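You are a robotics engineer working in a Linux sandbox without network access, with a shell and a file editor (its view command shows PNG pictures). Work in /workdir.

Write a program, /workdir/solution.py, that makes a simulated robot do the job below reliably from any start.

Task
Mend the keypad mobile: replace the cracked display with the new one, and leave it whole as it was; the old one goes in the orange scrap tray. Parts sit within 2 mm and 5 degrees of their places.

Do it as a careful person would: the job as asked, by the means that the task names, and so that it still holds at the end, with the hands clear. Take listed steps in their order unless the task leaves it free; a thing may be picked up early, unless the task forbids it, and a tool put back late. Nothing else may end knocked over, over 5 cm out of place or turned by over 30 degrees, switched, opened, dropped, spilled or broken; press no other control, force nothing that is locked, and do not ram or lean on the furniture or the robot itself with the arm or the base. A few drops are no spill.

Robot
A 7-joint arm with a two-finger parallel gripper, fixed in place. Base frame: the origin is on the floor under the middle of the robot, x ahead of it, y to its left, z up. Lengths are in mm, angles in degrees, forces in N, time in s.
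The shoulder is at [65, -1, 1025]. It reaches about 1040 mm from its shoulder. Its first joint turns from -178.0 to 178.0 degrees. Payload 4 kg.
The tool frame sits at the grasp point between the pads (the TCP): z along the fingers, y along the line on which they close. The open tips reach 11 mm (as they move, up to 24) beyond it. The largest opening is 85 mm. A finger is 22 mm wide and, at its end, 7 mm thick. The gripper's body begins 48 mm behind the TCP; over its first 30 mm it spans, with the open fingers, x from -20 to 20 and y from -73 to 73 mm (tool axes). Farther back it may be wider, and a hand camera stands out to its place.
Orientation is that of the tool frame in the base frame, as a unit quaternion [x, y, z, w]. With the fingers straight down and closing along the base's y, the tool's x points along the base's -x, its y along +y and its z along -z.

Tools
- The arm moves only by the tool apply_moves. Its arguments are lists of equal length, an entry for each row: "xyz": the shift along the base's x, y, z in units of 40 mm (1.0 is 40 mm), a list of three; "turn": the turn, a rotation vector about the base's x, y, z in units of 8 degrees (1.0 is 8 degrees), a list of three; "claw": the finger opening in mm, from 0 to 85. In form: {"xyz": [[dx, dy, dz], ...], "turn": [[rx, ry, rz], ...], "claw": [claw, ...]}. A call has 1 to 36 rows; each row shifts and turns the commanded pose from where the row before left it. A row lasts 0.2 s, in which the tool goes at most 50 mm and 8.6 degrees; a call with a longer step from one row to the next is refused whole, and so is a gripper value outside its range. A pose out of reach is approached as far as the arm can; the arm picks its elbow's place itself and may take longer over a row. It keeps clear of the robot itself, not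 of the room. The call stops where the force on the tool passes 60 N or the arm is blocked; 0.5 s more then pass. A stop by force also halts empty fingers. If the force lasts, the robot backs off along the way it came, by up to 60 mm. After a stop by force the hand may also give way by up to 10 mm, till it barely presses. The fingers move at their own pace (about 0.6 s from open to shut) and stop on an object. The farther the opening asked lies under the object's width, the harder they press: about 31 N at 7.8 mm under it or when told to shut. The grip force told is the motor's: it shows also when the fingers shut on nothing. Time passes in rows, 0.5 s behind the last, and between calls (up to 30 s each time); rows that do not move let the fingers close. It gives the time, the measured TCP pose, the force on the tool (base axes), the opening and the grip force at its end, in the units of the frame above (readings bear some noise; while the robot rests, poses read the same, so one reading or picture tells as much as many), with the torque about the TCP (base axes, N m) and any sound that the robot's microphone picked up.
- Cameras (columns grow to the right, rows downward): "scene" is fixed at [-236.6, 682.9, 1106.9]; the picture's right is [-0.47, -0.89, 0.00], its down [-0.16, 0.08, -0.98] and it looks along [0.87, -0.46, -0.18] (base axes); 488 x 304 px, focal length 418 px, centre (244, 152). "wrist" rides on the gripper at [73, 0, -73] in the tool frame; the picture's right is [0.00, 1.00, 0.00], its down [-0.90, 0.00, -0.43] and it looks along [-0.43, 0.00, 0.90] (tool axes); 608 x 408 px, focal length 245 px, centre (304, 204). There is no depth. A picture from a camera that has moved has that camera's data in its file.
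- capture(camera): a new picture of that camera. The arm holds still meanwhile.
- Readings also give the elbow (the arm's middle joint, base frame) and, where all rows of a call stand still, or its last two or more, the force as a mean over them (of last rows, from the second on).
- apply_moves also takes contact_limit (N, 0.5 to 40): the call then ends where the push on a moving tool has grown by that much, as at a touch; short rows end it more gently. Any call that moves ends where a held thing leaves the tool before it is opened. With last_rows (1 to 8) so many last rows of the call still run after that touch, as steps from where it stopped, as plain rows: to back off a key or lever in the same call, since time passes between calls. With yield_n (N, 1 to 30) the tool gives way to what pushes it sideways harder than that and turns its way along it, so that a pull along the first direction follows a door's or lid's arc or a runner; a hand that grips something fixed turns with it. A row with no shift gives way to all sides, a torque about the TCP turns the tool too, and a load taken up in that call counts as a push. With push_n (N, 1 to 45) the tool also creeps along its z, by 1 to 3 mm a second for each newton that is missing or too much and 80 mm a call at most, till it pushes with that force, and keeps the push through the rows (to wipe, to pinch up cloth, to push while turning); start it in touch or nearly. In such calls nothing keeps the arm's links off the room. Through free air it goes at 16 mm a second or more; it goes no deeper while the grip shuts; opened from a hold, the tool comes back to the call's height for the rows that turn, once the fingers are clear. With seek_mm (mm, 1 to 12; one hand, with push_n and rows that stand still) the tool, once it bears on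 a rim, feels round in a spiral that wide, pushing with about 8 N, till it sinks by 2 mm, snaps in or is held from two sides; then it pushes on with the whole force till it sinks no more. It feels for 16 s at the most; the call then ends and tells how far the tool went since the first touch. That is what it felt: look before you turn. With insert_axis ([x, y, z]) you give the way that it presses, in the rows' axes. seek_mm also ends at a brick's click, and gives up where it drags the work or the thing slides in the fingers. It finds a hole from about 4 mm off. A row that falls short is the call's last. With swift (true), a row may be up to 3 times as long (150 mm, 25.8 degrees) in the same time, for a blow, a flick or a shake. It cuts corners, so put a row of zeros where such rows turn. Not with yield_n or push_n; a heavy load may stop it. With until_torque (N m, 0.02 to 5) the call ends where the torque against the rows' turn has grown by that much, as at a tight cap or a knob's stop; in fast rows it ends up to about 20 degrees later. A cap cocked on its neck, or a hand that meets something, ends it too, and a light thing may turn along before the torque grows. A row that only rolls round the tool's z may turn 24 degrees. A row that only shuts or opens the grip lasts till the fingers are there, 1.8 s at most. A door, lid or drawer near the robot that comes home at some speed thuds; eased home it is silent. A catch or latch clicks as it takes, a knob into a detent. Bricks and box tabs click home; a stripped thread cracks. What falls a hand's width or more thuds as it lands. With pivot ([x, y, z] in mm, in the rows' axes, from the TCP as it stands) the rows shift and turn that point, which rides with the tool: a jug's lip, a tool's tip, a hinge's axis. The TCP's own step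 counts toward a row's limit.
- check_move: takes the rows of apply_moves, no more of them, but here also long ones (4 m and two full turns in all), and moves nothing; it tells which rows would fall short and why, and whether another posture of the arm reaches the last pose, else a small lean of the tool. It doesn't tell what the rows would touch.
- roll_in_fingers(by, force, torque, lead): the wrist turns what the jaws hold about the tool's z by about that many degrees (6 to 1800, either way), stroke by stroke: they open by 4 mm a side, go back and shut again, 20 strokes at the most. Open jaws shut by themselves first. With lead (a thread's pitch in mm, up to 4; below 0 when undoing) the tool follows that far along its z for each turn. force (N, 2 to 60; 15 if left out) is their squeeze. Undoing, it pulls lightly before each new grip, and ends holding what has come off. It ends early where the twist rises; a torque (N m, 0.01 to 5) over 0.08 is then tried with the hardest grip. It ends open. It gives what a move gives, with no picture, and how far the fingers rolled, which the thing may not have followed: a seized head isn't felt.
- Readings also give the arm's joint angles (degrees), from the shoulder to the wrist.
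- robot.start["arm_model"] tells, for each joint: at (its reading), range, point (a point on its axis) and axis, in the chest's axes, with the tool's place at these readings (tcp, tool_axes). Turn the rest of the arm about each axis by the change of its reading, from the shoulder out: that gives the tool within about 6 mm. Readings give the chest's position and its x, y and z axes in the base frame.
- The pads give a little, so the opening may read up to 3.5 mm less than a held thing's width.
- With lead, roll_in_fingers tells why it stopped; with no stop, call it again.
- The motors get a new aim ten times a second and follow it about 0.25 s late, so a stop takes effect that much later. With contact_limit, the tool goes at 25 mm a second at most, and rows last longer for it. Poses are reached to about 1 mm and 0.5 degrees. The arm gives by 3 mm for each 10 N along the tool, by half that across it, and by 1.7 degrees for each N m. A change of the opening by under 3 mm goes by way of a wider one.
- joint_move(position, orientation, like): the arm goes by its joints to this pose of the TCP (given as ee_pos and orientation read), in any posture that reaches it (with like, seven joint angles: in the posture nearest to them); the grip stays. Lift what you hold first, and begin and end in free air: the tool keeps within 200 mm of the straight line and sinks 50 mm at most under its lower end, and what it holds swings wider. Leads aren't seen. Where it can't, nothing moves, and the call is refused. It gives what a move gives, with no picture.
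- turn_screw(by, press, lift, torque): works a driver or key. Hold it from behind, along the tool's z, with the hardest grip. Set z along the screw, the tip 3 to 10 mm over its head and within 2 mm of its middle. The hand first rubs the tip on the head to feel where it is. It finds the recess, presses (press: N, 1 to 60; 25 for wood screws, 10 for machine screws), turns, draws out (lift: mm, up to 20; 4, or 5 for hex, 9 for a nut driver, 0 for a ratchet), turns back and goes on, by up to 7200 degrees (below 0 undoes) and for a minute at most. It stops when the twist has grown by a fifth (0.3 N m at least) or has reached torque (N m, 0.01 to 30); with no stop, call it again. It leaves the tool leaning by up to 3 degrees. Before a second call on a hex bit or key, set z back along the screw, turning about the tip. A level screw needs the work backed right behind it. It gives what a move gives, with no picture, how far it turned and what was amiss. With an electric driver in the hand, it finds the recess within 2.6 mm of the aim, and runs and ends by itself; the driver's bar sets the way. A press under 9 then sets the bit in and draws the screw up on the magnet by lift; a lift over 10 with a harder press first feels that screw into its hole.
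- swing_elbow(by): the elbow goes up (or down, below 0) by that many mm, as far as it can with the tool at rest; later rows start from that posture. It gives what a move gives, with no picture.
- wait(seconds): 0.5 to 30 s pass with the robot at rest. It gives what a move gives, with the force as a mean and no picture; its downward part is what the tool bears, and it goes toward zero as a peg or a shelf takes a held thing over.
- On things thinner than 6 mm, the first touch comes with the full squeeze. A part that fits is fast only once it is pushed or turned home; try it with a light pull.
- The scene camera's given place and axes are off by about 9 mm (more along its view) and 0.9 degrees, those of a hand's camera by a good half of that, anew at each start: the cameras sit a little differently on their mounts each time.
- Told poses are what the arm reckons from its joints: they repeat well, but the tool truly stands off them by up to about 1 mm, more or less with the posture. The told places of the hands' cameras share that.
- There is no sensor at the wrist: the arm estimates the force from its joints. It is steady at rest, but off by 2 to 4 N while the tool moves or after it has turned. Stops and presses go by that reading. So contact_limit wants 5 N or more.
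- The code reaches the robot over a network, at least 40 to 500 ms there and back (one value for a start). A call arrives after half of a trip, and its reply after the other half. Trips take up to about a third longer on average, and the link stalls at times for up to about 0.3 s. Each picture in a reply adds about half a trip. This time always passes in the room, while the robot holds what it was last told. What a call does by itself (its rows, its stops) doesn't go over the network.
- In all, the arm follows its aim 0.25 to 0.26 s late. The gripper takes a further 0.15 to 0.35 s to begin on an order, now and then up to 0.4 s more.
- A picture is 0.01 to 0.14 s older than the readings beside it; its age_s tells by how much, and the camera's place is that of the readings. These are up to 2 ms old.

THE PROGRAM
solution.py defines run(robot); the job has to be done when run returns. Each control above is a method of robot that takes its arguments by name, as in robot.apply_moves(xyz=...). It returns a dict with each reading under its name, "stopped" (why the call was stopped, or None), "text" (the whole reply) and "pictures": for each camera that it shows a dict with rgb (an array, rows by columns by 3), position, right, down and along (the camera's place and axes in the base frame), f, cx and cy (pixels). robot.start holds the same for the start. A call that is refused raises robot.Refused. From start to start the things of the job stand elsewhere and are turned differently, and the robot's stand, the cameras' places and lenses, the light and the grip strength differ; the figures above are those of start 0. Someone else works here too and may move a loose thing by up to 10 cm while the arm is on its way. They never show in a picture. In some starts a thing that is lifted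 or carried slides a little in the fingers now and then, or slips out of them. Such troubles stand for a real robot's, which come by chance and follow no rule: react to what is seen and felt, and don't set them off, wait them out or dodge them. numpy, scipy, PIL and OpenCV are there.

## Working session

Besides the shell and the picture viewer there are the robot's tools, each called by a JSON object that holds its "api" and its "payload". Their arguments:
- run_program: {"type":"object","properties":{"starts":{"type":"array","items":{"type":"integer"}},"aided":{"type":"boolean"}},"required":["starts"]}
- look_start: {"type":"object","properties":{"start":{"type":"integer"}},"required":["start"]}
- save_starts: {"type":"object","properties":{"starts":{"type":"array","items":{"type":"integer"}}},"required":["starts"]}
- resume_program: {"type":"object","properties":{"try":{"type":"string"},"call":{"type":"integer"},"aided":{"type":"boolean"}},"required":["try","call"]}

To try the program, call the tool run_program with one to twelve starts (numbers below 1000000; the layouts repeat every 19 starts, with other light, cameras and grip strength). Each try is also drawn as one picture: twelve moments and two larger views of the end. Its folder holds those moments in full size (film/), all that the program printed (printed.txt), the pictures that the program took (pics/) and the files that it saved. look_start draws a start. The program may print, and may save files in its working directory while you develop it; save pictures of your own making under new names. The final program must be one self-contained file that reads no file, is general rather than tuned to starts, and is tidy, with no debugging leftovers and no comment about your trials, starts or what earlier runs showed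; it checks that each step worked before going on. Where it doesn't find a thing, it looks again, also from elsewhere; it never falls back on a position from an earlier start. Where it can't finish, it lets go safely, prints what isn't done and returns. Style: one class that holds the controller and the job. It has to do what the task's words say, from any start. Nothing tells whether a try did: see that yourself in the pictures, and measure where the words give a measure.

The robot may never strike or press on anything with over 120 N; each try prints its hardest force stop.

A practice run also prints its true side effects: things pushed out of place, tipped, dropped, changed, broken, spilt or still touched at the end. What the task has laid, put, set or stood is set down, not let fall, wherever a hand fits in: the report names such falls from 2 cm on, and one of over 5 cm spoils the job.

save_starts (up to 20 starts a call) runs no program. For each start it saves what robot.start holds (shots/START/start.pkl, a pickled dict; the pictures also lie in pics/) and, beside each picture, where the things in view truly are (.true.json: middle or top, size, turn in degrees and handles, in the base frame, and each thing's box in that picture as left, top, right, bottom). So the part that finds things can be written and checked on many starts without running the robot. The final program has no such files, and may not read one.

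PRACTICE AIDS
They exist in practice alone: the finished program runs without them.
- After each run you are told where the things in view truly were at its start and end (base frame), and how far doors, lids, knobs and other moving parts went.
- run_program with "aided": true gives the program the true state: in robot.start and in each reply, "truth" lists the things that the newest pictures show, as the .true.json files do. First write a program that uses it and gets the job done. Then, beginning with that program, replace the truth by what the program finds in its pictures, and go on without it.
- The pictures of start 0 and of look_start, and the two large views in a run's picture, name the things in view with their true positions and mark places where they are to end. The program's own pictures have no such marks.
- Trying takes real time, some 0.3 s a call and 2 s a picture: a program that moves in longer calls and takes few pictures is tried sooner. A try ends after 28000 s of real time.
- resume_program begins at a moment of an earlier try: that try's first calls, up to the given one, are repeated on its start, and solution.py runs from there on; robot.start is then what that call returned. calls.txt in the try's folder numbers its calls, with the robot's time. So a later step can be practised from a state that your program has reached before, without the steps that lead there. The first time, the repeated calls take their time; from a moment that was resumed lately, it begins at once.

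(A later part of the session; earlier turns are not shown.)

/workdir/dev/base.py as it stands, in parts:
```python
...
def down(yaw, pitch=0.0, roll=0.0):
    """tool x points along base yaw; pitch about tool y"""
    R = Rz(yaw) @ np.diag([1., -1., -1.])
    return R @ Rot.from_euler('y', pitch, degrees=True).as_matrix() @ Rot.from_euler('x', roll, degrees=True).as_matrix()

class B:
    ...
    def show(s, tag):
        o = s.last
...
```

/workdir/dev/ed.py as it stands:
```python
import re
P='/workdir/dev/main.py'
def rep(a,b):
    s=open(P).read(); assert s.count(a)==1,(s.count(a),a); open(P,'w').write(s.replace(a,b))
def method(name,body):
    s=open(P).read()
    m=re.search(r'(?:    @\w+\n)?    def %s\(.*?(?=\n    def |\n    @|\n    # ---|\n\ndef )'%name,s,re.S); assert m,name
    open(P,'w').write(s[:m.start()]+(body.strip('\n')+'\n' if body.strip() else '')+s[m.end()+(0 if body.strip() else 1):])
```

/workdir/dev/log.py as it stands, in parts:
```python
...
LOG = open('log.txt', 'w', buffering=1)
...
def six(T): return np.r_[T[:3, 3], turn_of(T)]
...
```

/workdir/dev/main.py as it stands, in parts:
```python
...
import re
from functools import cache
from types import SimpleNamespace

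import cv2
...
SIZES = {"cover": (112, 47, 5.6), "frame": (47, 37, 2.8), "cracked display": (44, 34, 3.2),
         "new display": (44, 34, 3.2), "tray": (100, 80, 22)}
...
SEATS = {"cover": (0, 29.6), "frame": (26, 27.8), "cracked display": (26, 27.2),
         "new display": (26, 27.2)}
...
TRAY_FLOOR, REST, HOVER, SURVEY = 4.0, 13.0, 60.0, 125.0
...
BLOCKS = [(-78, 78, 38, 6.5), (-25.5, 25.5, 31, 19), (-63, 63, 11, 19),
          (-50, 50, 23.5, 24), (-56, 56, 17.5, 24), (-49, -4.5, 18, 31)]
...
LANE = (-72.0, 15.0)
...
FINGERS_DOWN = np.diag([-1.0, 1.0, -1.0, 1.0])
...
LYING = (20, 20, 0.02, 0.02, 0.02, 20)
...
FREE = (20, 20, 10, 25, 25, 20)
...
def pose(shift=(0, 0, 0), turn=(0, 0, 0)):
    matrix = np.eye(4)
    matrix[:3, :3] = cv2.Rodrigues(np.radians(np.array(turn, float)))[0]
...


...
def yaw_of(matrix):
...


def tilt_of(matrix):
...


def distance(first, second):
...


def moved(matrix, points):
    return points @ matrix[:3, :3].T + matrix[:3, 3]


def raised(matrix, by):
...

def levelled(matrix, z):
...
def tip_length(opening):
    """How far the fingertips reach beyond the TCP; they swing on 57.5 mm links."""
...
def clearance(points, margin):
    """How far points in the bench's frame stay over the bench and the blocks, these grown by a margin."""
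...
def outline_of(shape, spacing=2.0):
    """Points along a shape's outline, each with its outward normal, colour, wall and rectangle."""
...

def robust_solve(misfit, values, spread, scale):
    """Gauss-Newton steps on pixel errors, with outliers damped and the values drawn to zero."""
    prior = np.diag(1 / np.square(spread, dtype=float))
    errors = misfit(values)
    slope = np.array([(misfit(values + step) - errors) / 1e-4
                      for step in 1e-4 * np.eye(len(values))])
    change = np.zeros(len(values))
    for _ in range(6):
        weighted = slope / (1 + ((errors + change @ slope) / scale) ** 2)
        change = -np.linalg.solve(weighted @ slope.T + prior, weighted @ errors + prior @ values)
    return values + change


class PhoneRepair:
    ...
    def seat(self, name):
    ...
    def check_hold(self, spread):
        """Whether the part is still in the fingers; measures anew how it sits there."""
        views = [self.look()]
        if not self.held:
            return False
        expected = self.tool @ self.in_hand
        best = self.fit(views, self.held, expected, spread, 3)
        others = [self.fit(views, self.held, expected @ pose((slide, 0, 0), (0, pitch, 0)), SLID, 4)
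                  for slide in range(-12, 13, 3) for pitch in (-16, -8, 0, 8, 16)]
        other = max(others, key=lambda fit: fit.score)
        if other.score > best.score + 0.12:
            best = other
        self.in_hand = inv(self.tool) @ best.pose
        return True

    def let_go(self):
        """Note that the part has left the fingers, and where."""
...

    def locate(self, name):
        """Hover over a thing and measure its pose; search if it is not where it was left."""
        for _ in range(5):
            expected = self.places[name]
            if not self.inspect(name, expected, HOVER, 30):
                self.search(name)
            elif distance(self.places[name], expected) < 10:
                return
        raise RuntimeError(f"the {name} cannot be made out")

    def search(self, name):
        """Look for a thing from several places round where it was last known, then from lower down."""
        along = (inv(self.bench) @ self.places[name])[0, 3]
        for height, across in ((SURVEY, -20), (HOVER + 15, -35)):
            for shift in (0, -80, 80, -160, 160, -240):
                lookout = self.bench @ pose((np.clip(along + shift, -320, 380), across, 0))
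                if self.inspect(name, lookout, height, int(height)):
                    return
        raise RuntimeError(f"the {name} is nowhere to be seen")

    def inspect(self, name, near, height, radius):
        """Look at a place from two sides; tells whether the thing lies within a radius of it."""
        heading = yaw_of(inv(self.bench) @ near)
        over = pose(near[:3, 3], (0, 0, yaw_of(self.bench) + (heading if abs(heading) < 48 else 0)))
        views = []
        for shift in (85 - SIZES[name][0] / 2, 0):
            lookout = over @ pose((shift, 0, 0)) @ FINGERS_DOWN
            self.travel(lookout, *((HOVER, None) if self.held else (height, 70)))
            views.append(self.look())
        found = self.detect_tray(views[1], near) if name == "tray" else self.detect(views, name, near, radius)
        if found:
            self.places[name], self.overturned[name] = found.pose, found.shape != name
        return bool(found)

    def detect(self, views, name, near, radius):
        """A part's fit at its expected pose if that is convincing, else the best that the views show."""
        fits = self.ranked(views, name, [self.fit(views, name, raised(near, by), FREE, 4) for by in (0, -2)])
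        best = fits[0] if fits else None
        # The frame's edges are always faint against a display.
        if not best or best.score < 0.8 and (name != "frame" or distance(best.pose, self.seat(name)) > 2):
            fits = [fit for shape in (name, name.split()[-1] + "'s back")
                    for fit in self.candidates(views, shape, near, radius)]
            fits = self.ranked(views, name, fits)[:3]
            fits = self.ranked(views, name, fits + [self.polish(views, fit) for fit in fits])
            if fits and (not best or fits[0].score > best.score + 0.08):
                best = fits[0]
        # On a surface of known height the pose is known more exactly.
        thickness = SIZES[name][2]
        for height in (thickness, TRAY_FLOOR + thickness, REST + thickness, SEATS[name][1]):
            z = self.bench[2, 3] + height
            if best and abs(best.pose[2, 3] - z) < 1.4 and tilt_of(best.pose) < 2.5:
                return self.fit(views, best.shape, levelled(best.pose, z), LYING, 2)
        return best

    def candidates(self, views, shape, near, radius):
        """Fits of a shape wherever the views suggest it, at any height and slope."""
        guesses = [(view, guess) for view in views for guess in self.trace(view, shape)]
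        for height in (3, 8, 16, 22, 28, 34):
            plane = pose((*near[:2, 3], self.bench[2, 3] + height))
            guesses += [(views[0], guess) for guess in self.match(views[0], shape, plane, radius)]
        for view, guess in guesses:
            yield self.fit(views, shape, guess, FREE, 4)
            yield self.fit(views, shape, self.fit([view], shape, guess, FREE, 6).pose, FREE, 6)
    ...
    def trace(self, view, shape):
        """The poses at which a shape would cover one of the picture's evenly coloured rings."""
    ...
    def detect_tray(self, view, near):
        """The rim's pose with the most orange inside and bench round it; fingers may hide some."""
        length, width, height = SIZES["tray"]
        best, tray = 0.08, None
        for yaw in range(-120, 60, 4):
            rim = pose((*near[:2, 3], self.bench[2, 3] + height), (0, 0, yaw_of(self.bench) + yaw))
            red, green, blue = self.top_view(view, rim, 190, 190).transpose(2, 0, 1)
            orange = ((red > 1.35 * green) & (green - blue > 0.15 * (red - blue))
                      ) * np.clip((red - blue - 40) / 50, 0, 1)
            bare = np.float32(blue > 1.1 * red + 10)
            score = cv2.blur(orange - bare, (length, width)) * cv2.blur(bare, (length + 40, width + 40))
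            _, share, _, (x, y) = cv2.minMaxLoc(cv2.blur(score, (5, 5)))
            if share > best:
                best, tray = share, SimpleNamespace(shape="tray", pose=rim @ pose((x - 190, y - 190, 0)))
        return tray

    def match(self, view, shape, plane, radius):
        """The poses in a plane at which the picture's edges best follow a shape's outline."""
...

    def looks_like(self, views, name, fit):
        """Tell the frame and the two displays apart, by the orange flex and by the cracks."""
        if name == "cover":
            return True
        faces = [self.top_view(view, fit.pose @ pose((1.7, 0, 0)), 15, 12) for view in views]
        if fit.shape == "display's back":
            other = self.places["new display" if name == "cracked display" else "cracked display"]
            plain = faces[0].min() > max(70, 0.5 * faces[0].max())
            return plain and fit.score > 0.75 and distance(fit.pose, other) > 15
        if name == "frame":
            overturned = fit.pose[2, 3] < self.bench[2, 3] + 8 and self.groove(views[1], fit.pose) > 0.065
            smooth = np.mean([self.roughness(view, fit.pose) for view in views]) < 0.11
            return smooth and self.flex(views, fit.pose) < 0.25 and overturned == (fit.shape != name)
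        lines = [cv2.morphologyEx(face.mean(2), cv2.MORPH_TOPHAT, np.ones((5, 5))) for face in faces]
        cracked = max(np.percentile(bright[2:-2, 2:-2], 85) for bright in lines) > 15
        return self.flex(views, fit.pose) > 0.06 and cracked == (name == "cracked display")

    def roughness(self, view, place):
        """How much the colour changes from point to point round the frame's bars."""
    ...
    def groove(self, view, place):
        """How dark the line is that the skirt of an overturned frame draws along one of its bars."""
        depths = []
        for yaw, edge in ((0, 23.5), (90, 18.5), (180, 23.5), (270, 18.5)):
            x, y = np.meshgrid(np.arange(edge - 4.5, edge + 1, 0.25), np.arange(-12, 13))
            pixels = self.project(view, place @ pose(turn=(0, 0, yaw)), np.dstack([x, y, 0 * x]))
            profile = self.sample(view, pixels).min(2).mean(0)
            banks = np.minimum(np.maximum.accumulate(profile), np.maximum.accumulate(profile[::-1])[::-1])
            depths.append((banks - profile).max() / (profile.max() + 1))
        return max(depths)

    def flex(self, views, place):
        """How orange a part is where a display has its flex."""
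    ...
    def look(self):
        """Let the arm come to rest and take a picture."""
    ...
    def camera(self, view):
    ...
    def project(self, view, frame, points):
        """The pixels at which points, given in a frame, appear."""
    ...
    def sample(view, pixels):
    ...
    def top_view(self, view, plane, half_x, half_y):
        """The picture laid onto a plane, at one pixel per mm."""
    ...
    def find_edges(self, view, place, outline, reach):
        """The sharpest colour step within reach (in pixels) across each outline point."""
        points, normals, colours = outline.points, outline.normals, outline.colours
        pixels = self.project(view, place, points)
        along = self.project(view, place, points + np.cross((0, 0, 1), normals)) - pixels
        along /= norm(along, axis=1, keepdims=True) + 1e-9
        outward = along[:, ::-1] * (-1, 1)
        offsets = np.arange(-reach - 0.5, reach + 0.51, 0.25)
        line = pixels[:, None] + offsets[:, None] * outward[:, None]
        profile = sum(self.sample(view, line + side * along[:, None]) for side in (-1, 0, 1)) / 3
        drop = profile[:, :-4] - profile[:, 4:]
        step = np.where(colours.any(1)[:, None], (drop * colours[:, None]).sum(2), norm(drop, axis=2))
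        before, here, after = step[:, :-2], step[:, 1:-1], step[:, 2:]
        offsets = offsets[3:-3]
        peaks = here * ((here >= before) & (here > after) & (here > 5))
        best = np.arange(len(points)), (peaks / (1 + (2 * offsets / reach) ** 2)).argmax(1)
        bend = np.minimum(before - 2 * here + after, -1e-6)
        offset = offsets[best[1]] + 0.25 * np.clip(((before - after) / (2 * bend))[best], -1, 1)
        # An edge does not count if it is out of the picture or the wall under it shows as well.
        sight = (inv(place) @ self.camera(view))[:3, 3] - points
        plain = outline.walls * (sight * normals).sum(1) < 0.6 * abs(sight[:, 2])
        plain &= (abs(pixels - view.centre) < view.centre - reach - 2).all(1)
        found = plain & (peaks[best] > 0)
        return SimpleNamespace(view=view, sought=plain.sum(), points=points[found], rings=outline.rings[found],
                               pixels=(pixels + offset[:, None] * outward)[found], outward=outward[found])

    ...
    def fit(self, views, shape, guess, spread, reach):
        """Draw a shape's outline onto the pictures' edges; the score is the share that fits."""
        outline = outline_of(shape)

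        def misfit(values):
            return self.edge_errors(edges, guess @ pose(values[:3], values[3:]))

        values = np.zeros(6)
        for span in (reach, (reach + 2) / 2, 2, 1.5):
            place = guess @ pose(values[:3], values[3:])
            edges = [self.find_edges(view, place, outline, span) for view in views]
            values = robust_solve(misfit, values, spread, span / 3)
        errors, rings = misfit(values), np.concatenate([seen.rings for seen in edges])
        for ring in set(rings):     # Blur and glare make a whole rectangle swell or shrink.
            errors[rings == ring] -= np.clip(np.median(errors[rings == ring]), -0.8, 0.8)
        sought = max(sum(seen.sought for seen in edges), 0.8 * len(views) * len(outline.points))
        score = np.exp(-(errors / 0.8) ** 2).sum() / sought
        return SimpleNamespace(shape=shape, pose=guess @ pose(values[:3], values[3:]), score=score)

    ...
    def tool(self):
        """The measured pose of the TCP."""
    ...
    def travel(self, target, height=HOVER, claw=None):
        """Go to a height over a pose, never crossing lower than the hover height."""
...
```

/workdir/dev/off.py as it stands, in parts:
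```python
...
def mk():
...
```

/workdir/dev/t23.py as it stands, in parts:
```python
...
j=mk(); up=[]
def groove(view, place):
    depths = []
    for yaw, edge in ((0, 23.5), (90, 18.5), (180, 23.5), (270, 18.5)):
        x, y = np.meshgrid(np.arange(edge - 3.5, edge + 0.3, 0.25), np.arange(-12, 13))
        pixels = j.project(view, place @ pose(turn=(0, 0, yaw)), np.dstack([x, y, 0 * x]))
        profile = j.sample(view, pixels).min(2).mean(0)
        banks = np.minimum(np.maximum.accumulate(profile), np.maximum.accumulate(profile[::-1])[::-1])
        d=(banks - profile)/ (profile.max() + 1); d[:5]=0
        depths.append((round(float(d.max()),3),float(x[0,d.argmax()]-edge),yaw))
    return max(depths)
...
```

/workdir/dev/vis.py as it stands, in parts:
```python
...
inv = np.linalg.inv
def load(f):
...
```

```bash
cd /workdir/dev && sed -i 's/; d\[:5\]=0//' t23.py && python t23.py | tail -3 && python - <<'E'
from ed import *
rep("np.arange(edge - 4.5, edge + 1, 0.25)","np.arange(edge - 3.5, edge + 0.3, 0.25)")
method('locate','''
    def locate(self, name):
        """Measure a thing's pose; search if it is not where it was left."""
        if not self.close_in(name, self.places[name]):
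            self.search(name)
''')
method('search','''
    def search(self, name):
        """Look for a thing from several places round where it was last known, then from lower down."""
        along = (inv(self.bench) @ self.places[name])[0, 3]
        for height, across in ((SURVEY, -20), (HOVER + 10, -55), (HOVER + 10, 10)):
            for shift in (0, -80, 80, -160, 160, -240):
                lookout = self.bench @ pose((np.clip(along + shift, -320, 380), across, 0))
                if any(self.close_in(name, fit.pose) for fit in self.inspect(name, lookout, height)[:2]):
                    return
        raise RuntimeError(f"the {name} is nowhere to be seen")

    def close_in(self, name, near):
        """Follow a thing until it is seen right under the hand; tells whether it is."""
        for _ in range(4):
            fits = self.inspect(name, near, HOVER)
            if not fits:
                break
            if distance(fits[0].pose, near) < 10:
                self.places[name], self.overturned[name] = fits[0].pose, fits[0].shape != name
                return True
            near = fits[0].pose
        return False
''')
method('inspect','''
    def inspect(self, name, near, height):
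        """Look at a place from two sides; gives the fits of a thing round there, the best first."""
        place = inv(self.bench) @ near
        x, y = moved(place, np.array([0, 0, 30]))[:2]       # A slanting part shows best from its front.
        heading = yaw_of(place) if abs(yaw_of(place)) < 48 else 0
        over = self.bench @ pose((x, min(y, LANE[1] + 15), 0), (0, 0, heading))
        views = []
        for shift in (85 - SIZES[name][0] / 2, 0):
            lookout = over @ pose((shift, 0, 0)) @ FINGERS_DOWN
            self.travel(lookout, *((HOVER, None) if self.held else (height, 70)))
            views.append(self.look())
        if name == "tray":
            return self.detect_tray(views[1], near)
        return [self.settle(views, name, fit) for fit in self.detect(views, name, near, int(height))]
''')
method('detect','''
    def detect(self, views, name, near, radius):
        """A part's fit at its expected pose if that is convincing, else the best that the views show."""
        shapes = name, name.split()[-1] + "'s back"
        fits = self.ranked(name, [self.fit(views, shape, raised(near, by), FREE, 4)
                                  for shape in shapes for by in (0, -2)])[:1]
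        # The frame's edges are always faint against a display.
        if fits and name == "frame" and distance(fits[0].pose, self.seat(name)) < 2:
            return fits
        for guesses in (self.plain_guesses, self.leaning_guesses):
            if fits and fits[0].score > 0.8:
                break
            found = self.ranked(name, [fit for shape in shapes for guess in guesses(views, shape, near, radius)
                                       for fit in self.try_guess(views, shape, guess)])[:3]
            found = self.ranked(name, found + [self.polish(fit) for fit in found])
            better = found and (not fits or found[0].score > fits[0].score + 0.06)
            fits = found + fits if better else fits + found
        return fits

    def settle(self, views, name, fit):
        """On a surface of known height a part's pose can be measured more exactly."""
        thickness = SIZES[name][2]
        for height in (thickness, TRAY_FLOOR + thickness, REST + thickness, SEATS[name][1]):
            z = self.bench[2, 3] + height
            if abs(fit.pose[2, 3] - z) < 1.4 and tilt_of(fit.pose) < 2.5:
                return self.fit(views, fit.shape, levelled(fit.pose, z), LYING, 2)
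        return fit
''')
method('candidates','''
    def plain_guesses(self, views, shape, near, radius):
        """Poses at which a shape stands out from its background or lies about level."""
        for view in views:
            yield from self.trace(view, shape)
            for height in (3, 8, 16, 22, 28, 34):
                yield from self.match(view, shape, pose((*near[:2, 3], self.bench[2, 3] + height)), radius)[:8]

    def leaning_guesses(self, views, shape, near, radius):
        """Poses in the slanting planes that touch the phone or its holder."""
        centre = np.array([*(inv(self.bench) @ near)[:2, 3], 15])
        if abs(centre[0]) > 120 or shape == "frame's back":
            return
        corners = np.array([(x, y, top) for *ends, half, top in BLOCKS[1:] for x in ends for y in (-half, half)])
        for bearing, tilt in product(np.arange(0, 360, 22.5), range(15, 65, 10)):
            slant = pose(turn=(0, 0, bearing)) @ pose(turn=(0, tilt, 0))
            normal = slant[:3, 2]
            gap = max(corners @ normal) - centre @ normal
            foot = centre + gap * normal * (1, 1, 0) / norm(normal[:2]) ** 2
            for lift in (3, -4):
                plane = self.bench @ pose(foot + lift * normal) @ slant
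                sight = (inv(plane) @ self.camera(views[1]))[:3, 3]
                if norm(foot - centre) < radius + 30 and sight[2] > 0.3 * norm(sight):
                    yield from self.match(views[1], shape, plane, 60)[:3]

    def try_guess(self, views, shape, guess):
        """Fits from a guess, to those views that show the place."""
        views = [view for view in views
                 if (abs(self.project(view, guess, np.zeros(3)) - view.centre) < view.centre - 25).all()]
        if views and self.has_room(shape, guess, 8):
            yield self.fit(views, shape, guess, FREE, 4)
            for view in views:
                yield self.fit(views, shape, self.fit([view], shape, guess, FREE, 6).pose, FREE, 6)

    def has_room(self, shape, place, slack):
        """Whether a shape at a pose is near the bench without being sunk in it or in the phone."""
        points = moved(inv(self.bench) @ place, outline_of(shape, 5.0).points)
        return clearance(points, -slack) > -slack and clearance(points, slack) < 20 + slack
''')
method('ranked','''
    def ranked(self, name, fits):
        """The distinct fits that can be a certain part, the best first."""
        kept = []
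        for fit in sorted(fits, key=lambda fit: -fit.score):
            if (fit.score > 0.52 and tilt_of(fit.pose) < 70 and self.has_room(fit.shape, fit.pose, 2)
                    and all(norm((fit.pose - other.pose) @ (20, 0, 0, 1)) > 4 for other in kept)
                    and self.looks_like(name, fit)):
                kept.append(fit)
        return kept
''')
method('polish','''
    def polish(self, fit):
        """Fit anew from poses nearby, for as long as that helps."""
        nudges = np.r_[np.eye(6), -np.eye(6)] * (1.5, 1.5, 2.5, 7, 7, 3)
        while True:
            best = max((self.fit(fit.views, fit.shape, fit.pose @ pose(nudge[:3], nudge[3:]), FREE, 4)
                        for nudge in nudges), key=lambda fit: fit.score)
            if best.score < fit.score + 0.02:
                return fit
            fit = best
''')
rep('''        best, tray = 0.08, None''','''        best, trays = 0.08, []''')
rep('''best, tray = share, SimpleNamespace(shape="tray", pose=rim @ pose((x - 190, y - 190, 0)))
        return tray''','''best, trays = share, [SimpleNamespace(shape="tray", pose=rim @ pose((x - 190, y - 190, 0)))]
        return trays''')
rep('''    def looks_like(self, views, name, fit):''','''    def looks_like(self, name, fit):''')
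rep('''            return True
        faces = [''','''            return True
        views = fit.views
        faces = [''')
rep("self.groove(views[1], fit.pose) > 0.065","self.groove(views[-1], fit.pose) > 0.06")
rep('''SimpleNamespace(shape=shape, pose=guess @ pose(values[:3], values[3:]), score=score)''','''SimpleNamespace(shape=shape, views=views, pose=guess @ pose(values[:3], values[3:]), score=score)''')
rep('''from functools import cache
''','''from functools import cache
from itertools import product
''')
E
cat > t24.py <<'E'
from off import *
import multiprocessing as mp
cv2.setNumThreads(1)
H=pickle.load(open('hard.pkl','rb'))
R='/workdir/runs/019_start28/p_%d_inspect.pkl'
H+=[(R%a,R%(a+3),'frame',dict(centre=[316,387,814],yaw=-51,tilt=42)) for a in (238,244)]
def one(c):
    a,b,name,t=c; j=mk(); vs=[view(j,a),view(j,b)]; t0=time.time()
    near=levelled(j.tool@FINGERS_DOWN,810)@pose(turn=(0,0,77)); h=int(j.tool[2,3]-800)
    j.places['new display']=j.places['cracked display']=pose()
    F=j.detect(vs,name,near,h); o=[]; good=None
    for k,f in enumerate(F[:3]):
        c=(f.pose@pose((0,0,-SIZES[name][2]/2)))[:3,3]-t['centre']; dy=(yaw_of(f.pose)-t['yaw']+180)%360-180
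        if norm(c)<8 and good is None: good=k
        o.append(f"[{f.score:.2f}/{len(f.views)}{'b' if f.shape!=name else ''} "+(f"e{norm(c):.1f} y{dy:.0f} t{tilt_of(f.pose)-min(t['tilt'],180-t['tilt']):.0f}]" if norm(c)<8 else f"X{(inv(j.bench)@f.pose)[:3,3].round().astype(int)} t{tilt_of(f.pose):.0f}]"))
        if k==0: fine=norm(c)<2.2 and abs(dy)<4 and abs(tilt_of(f.pose)-min(t['tilt'],180-t['tilt']))<5
    return (good==0 and fine), f"{b[14:-12]} {name[:5]} h{h} t{t['tilt']} -> {good} {' '.join(o[:(2 if good is None else good+1)])} {time.time()-t0:.0f}s", time.time()-t0
if __name__=='__main__':
    C=[c for c in H if re.search(sys.argv[1],c[1]+c[2])]; n=0; T=0
    with mp.Pool(2) as p:
        for ok,s,dt in p.imap(one,C):
            n+=ok; T+=dt
            if not ok or len(sys.argv)>2: print(s,flush=True)
    print(n,'of',len(C),T/len(C))
E
OMP_NUM_THREADS=1 timeout 570 python t24.py frame
```

```text
014_start6/p_153 True [(0.162, -1.5, 180), (0.32, -2.25, 180)]
014_start9/p_148 True [(0.039, -1.25, 0), (0.1, -1.25, 180)]
101 [0.03 0.03]
012_start8/p_497 frame h61 t149 -> None [0.55/1 X[181  60  16] t56] [0.52/1 X[162  51  31] t56] 19s
012_start8/p_511 frame h60 t149 -> None [0.56/1 X[164  52  30] t56] 18s
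017_start3/p_130 frame h60 t27 -> 1 [0.85/1 X[  66 -129   38] t60] [0.81/2 e0.7 y0 t1] 8s
017_start5/p_128 frame h60 t35 -> None [0.66/1 X[  77 -131   30] t60] 21s
017_start5/p_134 frame h60 t35 -> None  25s
018_start1/p_149 frame h59 t5 -> 1 [0.91/1 X[ 154 -134   27] t60] [0.79/2 e1.2 y-0 t1] 7s
018_start1/p_716 frame h60 t46 -> 0 [0.72/1 e5.5 y-0 t-3] 20s
018_start1/p_722 frame h125 t46 -> None [0.64/2 X[33  1 31] t19] [0.60/1 X[-26 -31  23] t25] 28s
018_start1/p_867 frame h60 t4 -> 1 [0.88/1 X[ 188 -119   35] t60] [0.85/2 e1.0 y1 t0] 10s
018_start3/p_315 frame h60 t39 -> 0 [0.80/1 e2.9 y-0 t-4] 16s
019_start28/p_241 frame h60 t42 -> None  19s
019_start28/p_247 frame h125 t42 -> None [0.61/1 X[-63   7  29] t38] 31s
43 of 55 12.610242475162853
```

```bash
cd /workdir/dev && cat > t25.py <<'E'
from t24 import *
ims=[]
for a,b,name,t in [c for c in H if re.search(sys.argv[1],c[1]+c[2])]:
    j=mk(); vs=[view(j,a),view(j,b)]; F=[]
    for az in range(0,360,15):
        tl=min(t['tilt'],180-t['tilt']); T=pose(turn=(tl*np.cos(np.radians(az)),tl*np.sin(np.radians(az)),0))
        y=min(range(360),key=lambda y:abs((yaw_of(T@pose(turn=(0,0,y)))-t['yaw']+180)%360-180))
        g=pose(t['centre'])@T@pose((0,0,1.4),(0,0,y))
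        F+=list(j.try_guess(vs,name,g))
    f=max((f for f in F if norm(f.pose[:3,3]-t['centre'])<5),key=lambda f:f.score)
    near=levelled(j.tool@FINGERS_DOWN,810)
    G=list(j.leaning_guesses(vs,name,near,int(j.tool[2,3]-800)))
    P=outline_of(name,5.0).points
    d=sorted(round(float(norm(j.project(vs[1],g,P)-j.project(vs[1],f.pose,P),axis=1).mean()),1) for g in G)[:4]
    print(b[14:-12],round(f.score,2),len(f.views),six(inv(j.bench)@f.pose),'room',j.has_room(name,f.pose,2),'rough',[round(float(j.roughness(v,f.pose)),3) for v in f.views],'flex',round(j.flex(f.views,f.pose),2),len(G),d,[round(j.fit([v],name,f.pose,FREE,2).score,2) for v in f.views])
    for v in f.views:
        c=j.project(v,f.pose,np.zeros(3)); x,y=np.meshgrid(np.arange(-55,55,.4),np.arange(-75,75,.4))
        im=j.sample(v,np.dstack([x,y])+c).clip(0,255).astype(np.uint8)[:,:,::-1].copy(); im=cv2.convertScaleAbs(im,alpha=1.4)
        for q in (j.project(v,f.pose,P)-c+(55,75))/.4: cv2.circle(im,tuple(np.rint(q).astype(int).tolist()),1,(0,0,255),-1)
        ims.append(im)
cv2.imwrite('/tmp/m.png',np.hstack(ims[:7]))
E
python t25.py "017_start5/p_1.*frame|019_start28/p_241|018_start1/p_716"
```

```text
017_start5/p_128 0.8 2 [-20.29 -43.    12.74  34.79  -2.71  -6.93] room True rough [0.043, 0.044] flex -0.16 270 [8.2, 9.5, 10.5, 11.1] [np.float64(0.82), np.float64(0.82)]
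017_start5/p_134 0.82 2 [-20.32 -43.11  12.78  34.53  -2.65  -7.  ] room True rough [0.028, 0.043] flex -0.2 273 [9.1, 10.4, 11.5, 12.0] [np.float64(0.86), np.float64(0.82)]
018_start1/p_716 0.7 1 [-26.11 -36.56  16.33  49.4   -2.55  -3.53] room True rough [0.049] flex -0.54 225 [21.5, 25.5, 58.0, 65.2] [np.float64(0.69)]
019_start28/p_241 0.76 2 [-30.71 -38.59  14.73  42.32  -2.09  -5.27] room True rough [0.036, 0.053] flex -0.15 270 [17.0, 18.1, 34.2, 51.8] [np.float64(0.83), np.float64(0.78)]
```

View /tmp/m.png

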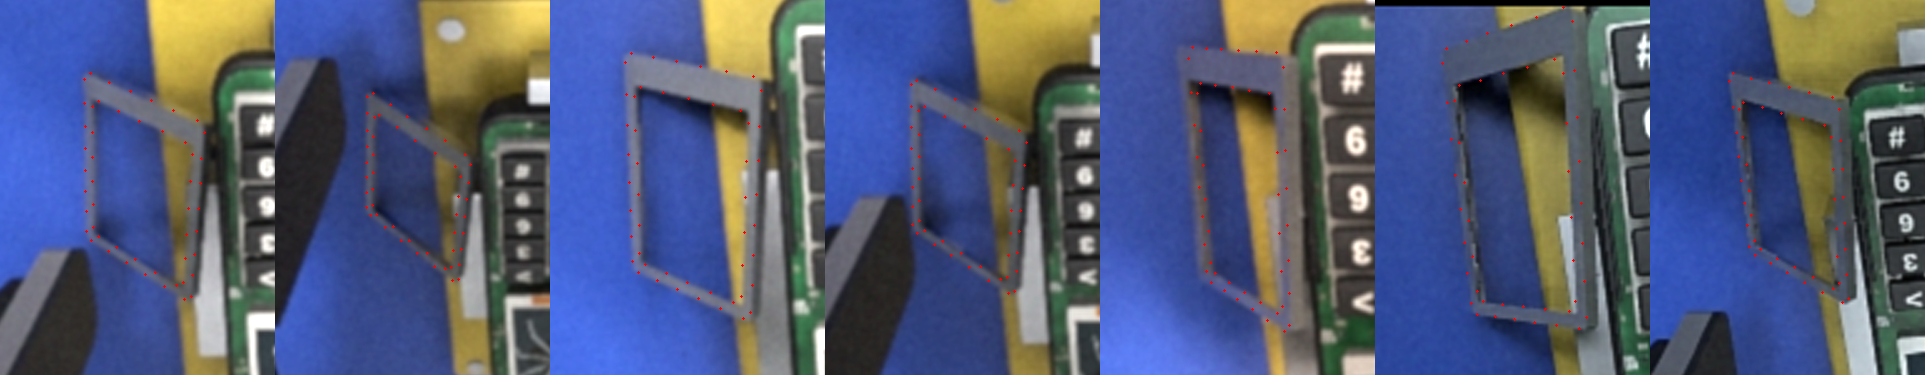

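```bash
cd /workdir/dev && cat > t26.py <<'E'
from t24 import *
def tp(c):
    a,b,name,t=c
    j=mk(); vs=[view(j,a),view(j,b)]; F=[]
    shape=name if t['tilt']<90 else name.split()[-1]+"'s back"
    for az in range(0,360,20):
        tl=min(t['tilt'],180-t['tilt']); T=pose(turn=(tl*np.cos(np.radians(az)),tl*np.sin(np.radians(az)),0))
        y=min(range(0,360,2),key=lambda y:abs((yaw_of(T@pose(turn=(0,0,y)))-t['yaw']+180)%360-180))
        F+=list(j.try_guess(vs,shape,pose(t['centre'])@T@pose((0,0,SIZES[name][2]/2),(0,0,y))))
    f=max((f for f in F if norm(f.pose[:3,3]-t['centre'])<6),key=lambda f:f.score,default=None)
    return f and (a,b,name,shape,f.pose,f.score,len(f.views))
with mp.Pool(2) as p: T=[x for x in p.map(tp,H) if x]
pickle.dump(T,open('hardpose.pkl','wb'))
for n in SIZES: print(n,sorted(round(float(x[5]),2) for x in T if x[2]==n))
E
OMP_NUM_THREADS=1 python t26.py
cat > t27.py <<'E'
from off import *
import multiprocessing as mp
cv2.setNumThreads(1)
T=[x for x in pickle.load(open('hardpose.pkl','rb')) if x[2]=='frame']
def votes(j,view,shape,plane,radius,A,B,C,LOG):
    outline = outline_of(shape, 5.0)
    points, normals = outline.points, outline.normals
    margin = int(norm(points, axis=1).max()) + 2
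    image = j.top_view(view, plane, radius + margin, radius + margin)
    dy, dx = np.gradient(image, axis=(0, 1))
    xx,xy,yy=(dx*dx).sum(2),(dx*dy).sum(2),(dy*dy).sum(2)
    layers = [cv2.GaussianBlur(cv2.dilate(
        np.float32((xx*np.cos(a)**2+xy*np.sin(2*a)+yy*np.sin(a)**2) / (xx+yy+C)) ** LOG,
        np.ones((2, 2))), (3, 3), 0) for a in np.arange(18) * np.pi / 18]
    layers=[l-A*cv2.blur(l,(11,11))-B*layers[i-9] for i,l in enumerate(layers)]
    size = 2 * radius + 1
    guesses = []
    for yaw in range(0, 360, 4):
        turn = pose(turn=(0, 0, yaw))[:2, :3]
        cells = np.rint(points @ turn.T).astype(int) + margin
        bearings = np.degrees(np.arctan2(normals[:, 1], normals[:, 0])) + yaw
        votes = sum(layers[round(bearing / 10) % 18][y:y + size, x:x + size] for (x, y), bearing in zip(cells, bearings))
        for _ in range(3):
            _, best, _, (x, y) = cv2.minMaxLoc(votes)
            guesses.append((best/len(points), x - radius, y - radius, yaw))
            cv2.circle(votes, (x, y), 15, -99, -1)
    return guesses
V=[(0,0,40,3),(1,0,40,3),(0.7,0.5,40,3),(0.7,0.5,15,3),(0.7,0.5,10,8),(0,0.5,10,8),(0.7,0,10,8),(0.7,0.5,3,16)]
def one(x):
    a,b,name,shape,P,s,n=x; j=mk(); v=view(j,b); o=[]
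    plane=P@pose((8,-5,2),(4,-3,0))
    pts=outline_of(name,5.0).points
    for par in V:
        G=votes(j,v,shape,plane,50,*par)
        d=[(g[0],norm(j.project(v,plane@pose((g[1],g[2],0),(0,0,g[3])),pts)-j.project(v,P,pts),axis=1).mean(),np.hypot(g[1]+8,g[2]-5)) for g in G]
        t=max([s for s,e,_ in d if e<5],default=0); f=max([s for s,e,r in d if r>8],default=1e-3)
        o.append(t/f)
    return o
with mp.Pool(2) as p: O=np.array(p.map(one,T))
for v,o in zip(V,O.T): print(v,np.percentile(o,[5,10,25,50]),(o>1).mean().round(2))
E
OMP_NUM_THREADS=1 python t27.py
```

```text
cover [0.46, 0.77, 0.9, 0.9, 0.95, 0.96]
frame [0.61, 0.64, 0.64, 0.67, 0.69, 0.71, 0.73, 0.74, 0.76, 0.76, 0.77, 0.79, 0.79, 0.8, 0.8, 0.8, 0.81, 0.81, 0.82, 0.82, 0.82, 0.82, 0.82, 0.83, 0.83, 0.84, 0.84, 0.85, 0.85, 0.85, 0.86, 0.86, 0.87, 0.87, 0.87, 0.87, 0.87, 0.88, 0.88, 0.88, 0.89, 0.9, 0.91, 0.93, 0.93, 0.93, 0.94, 0.94, 0.94, 0.95, 0.95, 0.96, 0.96, 0.96, 0.96]
cracked display [0.82, 0.82, 0.83, 0.86, 0.87, 0.87, 0.87, 0.89, 0.92, 0.92, 0.92, 0.93, 0.93, 0.93, 0.93, 0.94, 0.94, 0.95, 0.96, 0.96, 0.96, 0.98]
new display [0.26, 0.31, 0.74, 0.8, 0.8, 0.83, 0.83, 0.85, 0.86, 0.89, 0.89, 0.89, 0.89, 0.89, 0.89, 0.9, 0.9, 0.91, 0.91, 0.91, 0.92, 0.92, 0.93, 0.93]
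tray []
(0, 0, 40, 3) [0.   0.   0.95 1.07] 0.69
(1, 0, 40, 3) [0.   0.77 0.92 1.06] 0.64
(0.7, 0.5, 40, 3) [0.82 0.95 1.17 1.42] 0.87
(0.7, 0.5, 15, 3) [0.56 0.94 1.15 1.51] 0.85
(0.7, 0.5, 10, 8) [0.95 1.   1.2  1.45] 0.89
(0, 0.5, 10, 8) [0.   0.3  1.02 1.18] 0.76
(0.7, 0, 10, 8) [0.87 0.95 1.05 1.17] 0.84
(0.7, 0.5, 3, 16) [1.01 1.06 1.23 1.47] 0.96
```

```bash
cd /workdir/dev && sed -i 's/^V=.*/V=[(0.7,0.5,3,16),(0.7,0.8,3,8),(0.5,0.5,3,16),(0.7,1,3,16),(0.7,0.5,3,6),(0.7,0.7,1,10),(0.9,0.7,3,12)]/' t27.py && OMP_NUM_THREADS=1 python t27.py
```

```text
(0.7, 0.5, 3, 16) [1.01 1.06 1.23 1.47] 0.96
(0.7, 0.8, 3, 8) [0.92 0.96 1.22 1.7 ] 0.85
(0.5, 0.5, 3, 16) [0.99 1.03 1.15 1.37] 0.95
(0.7, 1, 3, 16) [0.96 1.   1.25 1.73] 0.89
(0.7, 0.5, 3, 6) [0.65 0.97 1.18 1.49] 0.84
(0.7, 0.7, 1, 10) [0.96 0.99 1.26 1.7 ] 0.87
(0.9, 0.7, 3, 12) [0.76 0.98 1.19 1.63] 0.87
```

```bash
cd /workdir/dev && python - <<'E'
from ed import *
method('match','''
    def match(self, view, shape, plane, radius, count):
        """The poses in a plane at which the picture's edges best follow a shape's outline."""
        outline = outline_of(shape, 5.0)
        bearings = np.degrees(np.arctan2(outline.normals[:, 1], outline.normals[:, 0]))
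        margin, size = int(norm(outline.points, axis=1).max()) + 2, 2 * radius + 1
        layers = edge_layers(self.top_view(view, plane, radius + margin, radius + margin))
        guesses = []
        for yaw in range(0, 360, 4):
            cells = np.rint(moved(pose(turn=(0, 0, yaw)), outline.points)).astype(int) + margin
            votes = sum(layers[round((bearing + yaw) / 10) % 18][y:y + size, x:x + size]
                        for (x, y, _), bearing in zip(cells, bearings))
            for _ in range(3):
                _, best, _, (x, y) = cv2.minMaxLoc(votes)
                guesses.append((best, x - radius, y - radius, yaw))
                cv2.circle(votes, (x, y), 15, 0, -1)
        kept = []
        for _, x, y, yaw in sorted(guesses, reverse=True)[:15 * count]:
            guess = plane @ pose((x, y, 0), (0, 0, yaw))
            if len(kept) < count and self.has_room(shape, guess, 6) and differs(guess, kept):
                kept.append(guess)
        return kept
''')
rep('''def robust_solve(''','''def edge_layers(image):
    """For every 10 degrees, where the image has an edge that faces that way and stands out from clutter."""
    dy, dx = np.gradient(image, axis=(0, 1))
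    xx, xy, yy = (dx * dx).sum(2), (dx * dy).sum(2), (dy * dy).sum(2)
    shares = [(xx * np.cos(a) ** 2 + xy * np.sin(2 * a) + yy * np.sin(a) ** 2) / (xx + yy + 3)
              for a in np.radians(range(0, 180, 10))]
    layers = [cv2.GaussianBlur(cv2.dilate(np.float32(share) ** 16, np.ones((2, 2))), (3, 3), 0)
              for share in shares]
    return [layer - 0.7 * cv2.blur(layer, (11, 11)) - 0.5 * layers[index - 9]
            for index, layer in enumerate(layers)]


def robust_solve(''')
rep('''def moved(''','''def differs(matrix, others):
    return all(norm((matrix - other) @ (20, 0, 0, 1)) > 4 for other in others)


def moved(''')
rep('''                    and all(norm((fit.pose - other.pose) @ (20, 0, 0, 1)) > 4 for other in kept)
                    and self.looks_like(name, fit)):''','''                    and differs(fit.pose, [other.pose for other in kept]) and self.looks_like(name, fit)):''')
rep('''            yield from self.trace(view, shape)
''','''            yield from (guess for guess in self.trace(view, shape) if distance(guess, near) < radius + 50)
''')
rep("self.bench[2, 3] + height)), radius)[:8]","self.bench[2, 3] + height)), radius, 8)")
rep("shape, plane, 60)[:3]","shape, plane, 60, 3)")
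rep('''        if views and self.has_room(shape, guess, 8):
''','''        if views:
''')
E
OMP_NUM_THREADS=1 timeout 570 python t24.py frame
```

```text
012_start8/p_497 frame h61 t149 -> None [0.72/2 X[84 94 32] t35] [0.71/2 X[ 74 121  14] t36] 23s
012_start8/p_511 frame h60 t149 -> None [0.99/2 X[ 68 119  16] t37] [0.97/2 X[ 67 122  15] t37] 22s
017_start3/p_130 frame h60 t27 -> 2 [0.92/2 X[-103  -87   26] t56] [0.89/2 X[-74 -92  19] t56] [0.81/2 e0.7 y0 t1] 11s
017_start5/p_128 frame h60 t35 -> 1 [0.92/2 X[-101   53   19] t62] [0.80/2 e1.3 y-0 t-0] 9s
017_start5/p_134 frame h60 t35 -> None [0.91/2 X[-23 -91  19] t55] [0.91/2 X[-22 -90  21] t55] 11s
017_start6/p_137 frame h60 t31 -> None [0.95/2 X[-124  -95   15] t56] [0.93/2 X[-121  -90   23] t56] 11s
018_start1/p_716 frame h60 t46 -> 0 [0.72/1 e5.5 y-0 t-3] 20s
018_start1/p_722 frame h125 t46 -> None [0.95/2 X[ 52 -93  27] t68] [0.92/2 X[ 55 -97  19] t68] 28s
018_start3/p_315 frame h60 t39 -> None [0.94/2 X[ 20 -72  42] t52] [0.87/2 X[  9 -79  34] t52] 22s
018_start5/p_447 frame h59 t23 -> None [0.85/2 X[ 29 -87  23] t52] [0.85/2 X[ 23 -80  32] t52] 20s
018_start5/p_453 frame h60 t23 -> 0 [0.69/2 e2.2 y1 t0] 18s
018_start7/p_129 frame h59 t11 -> 1 [0.95/2 X[-90 -90  22] t56] [0.88/2 e0.7 y1 t0] 9s
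019_start28/p_247 frame h125 t42 -> 1 [0.95/2 X[ 18 -95  25] t68] [0.87/2 e0.9 y0 t1] 32s
42 of 55 14.505087171901357
```

```bash
cd /workdir/dev && python - <<'E'
from ed import *
rep('''        # An edge does not count if it is out of the picture or the wall under it shows as well.
''','''        # An edge does not count if the wall under it shows too, or it is seen askance or not at all.
''')
rep('''< 0.6 * abs(sight[:, 2])
''','''< 0.6 * sight[:, 2]
        plain &= sight[:, 2] > 0.28 * norm(sight, axis=1)
''')
E
OMP_NUM_THREADS=1 timeout 570 python t24.py frame
```

```text
012_start8/p_497 frame h61 t149 -> None  21s
012_start8/p_511 frame h60 t149 -> None [0.59/1 X[-34  -2  38] t7] 21s
018_start1/p_716 frame h60 t46 -> 0 [0.72/1 e5.5 y-0 t-3] 22s
018_start5/p_453 frame h60 t23 -> 0 [0.69/2 e2.2 y1 t0] 19s
51 of 55 15.387295727296308
```

```bash
cd /workdir/dev && OMP_NUM_THREADS=1 timeout 570 python t24.py "display|cover"
```

```text
015_start2/p_137 cover h57 t4 -> None  10s
017_start0/p_199 crack h124 t8 -> 0 [0.95/1 e2.3 y0 t-2] 12s
017_start1/p_207 crack h125 t10 -> 0 [0.92/1 e2.7 y-0 t1] 7s
017_start1/p_481 new d h59 t10 -> None  26s
017_start1/p_487 new d h124 t10 -> None [0.90/2b X[80  1 28] t6] [0.90/2b X[80  1 28] t6] 13s
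017_start3/p_194 crack h60 t9 -> 0 [0.94/1 e2.2 y0 t1] 11s
017_start3/p_200 crack h125 t9 -> 0 [0.98/1 e2.9 y0 t1] 12s
017_start6/p_202 crack h125 t9 -> 0 [0.96/1 e2.2 y-1 t1] 11s
018_start3/p_195 crack h60 t24 -> 0 [0.87/1 e2.3 y0 t-1] 9s
018_start3/p_201 crack h60 t24 -> 1 [0.84/1b X[34 -1 26] t1] [0.82/2 e1.4 y0 t4] 11s
018_start5/p_189 crack h60 t15 -> 0 [0.96/1 e2.7 y-0 t-1] 10s
018_start5/p_195 crack h59 t15 -> 0 [0.87/2 e2.2 y-0 t-2] 10s
018_start6/p_191 crack h60 t9 -> 0 [0.93/1 e2.3 y-0 t1] 9s
39 of 52 10.995730858582716
```

```bash
cd /workdir && python dev/mont.py /tmp/m.png 3 1.0 100,0,500,330 runs/018_start3/p_201_inspect.pkl runs/015_start2/p_137_inspect.pkl runs/012_start8/p_497_inspect.pkl
```

```text
(no output)
```

View /tmp/m.png

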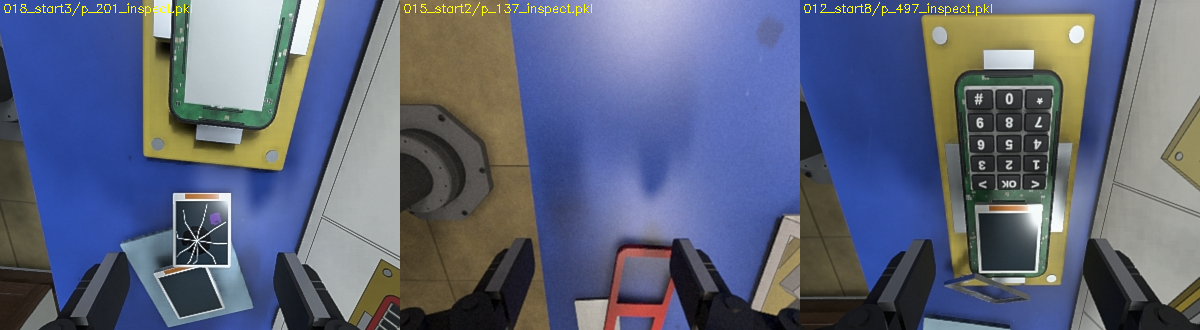

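```bash
cd /workdir && cat runs/01[6-9]*/log.txt | grep -E "\. [a-z_/]*make_fast(/wiggle)?(/send)? \[" | sed -E 's/.*make_fast[a-z\/]* \[ *//; s/\]//g; s/\[//g' | awk '{printf "%s:%s/%s/%s ", ($1>20?"f":"c"),$3,$10,$12}'; python -c "
import sys; sys.path.insert(0,'dev')
from main import *
print(); print(27.8+tip_length(29),29.6+tip_length(33))"
```

```text
f:51.7/10.2/30.1 c:53.2/10.2/34.0 f:51.8/9.9/29.7 c:53.2/11.8/34.3 f:51.6/10.8/29.7 c:53.2/11.1/34.0 f:51.4/7.2/29.6 c:52.8/10.6/33.9 f:51.8/7.8/29.7 c:52.9/9.1/33.9 f:51.6/12.4/29.5 c:52.9/12.0/34.0 f:51.6/10.4/29.5 c:53.2/9.5/33.6 f:51.9/10.1/29.6 c:53.0/9.4/34.1 f:51.8/10.0/29.6 c:53.0/9.8/34.0 f:51.7/10.2/29.6 f:51.8/11.9/29.6 f:51.7/9.1/29.6 f:51.7/11.7/29.6 f:51.8/6.4/29.1 c:53.0/9.9/33.5 f:51.7/9.9/29.6 c:53.0/11.1/34.1 f:51.8/8.4/29.1 c:53.2/8.2/33.5 f:51.7/12.2/29.6 c:52.9/10.8/33.6 f:51.6/8.6/29.9 c:53.0/8.3/33.5 f:51.9/9.9/30.0 c:53.1/8.7/34.0 f:51.6/10.1/29.5 c:52.9/8.0/34.0 f:51.7/9.9/29.6 c:53.2/9.8/33.6 f:52.1/12.3/29.3 c:52.9/12.8/34.0 f:51.9/13.0/30.0 c:53.3/9.4/33.4 
51.5912845426127 53.038019100602746
```

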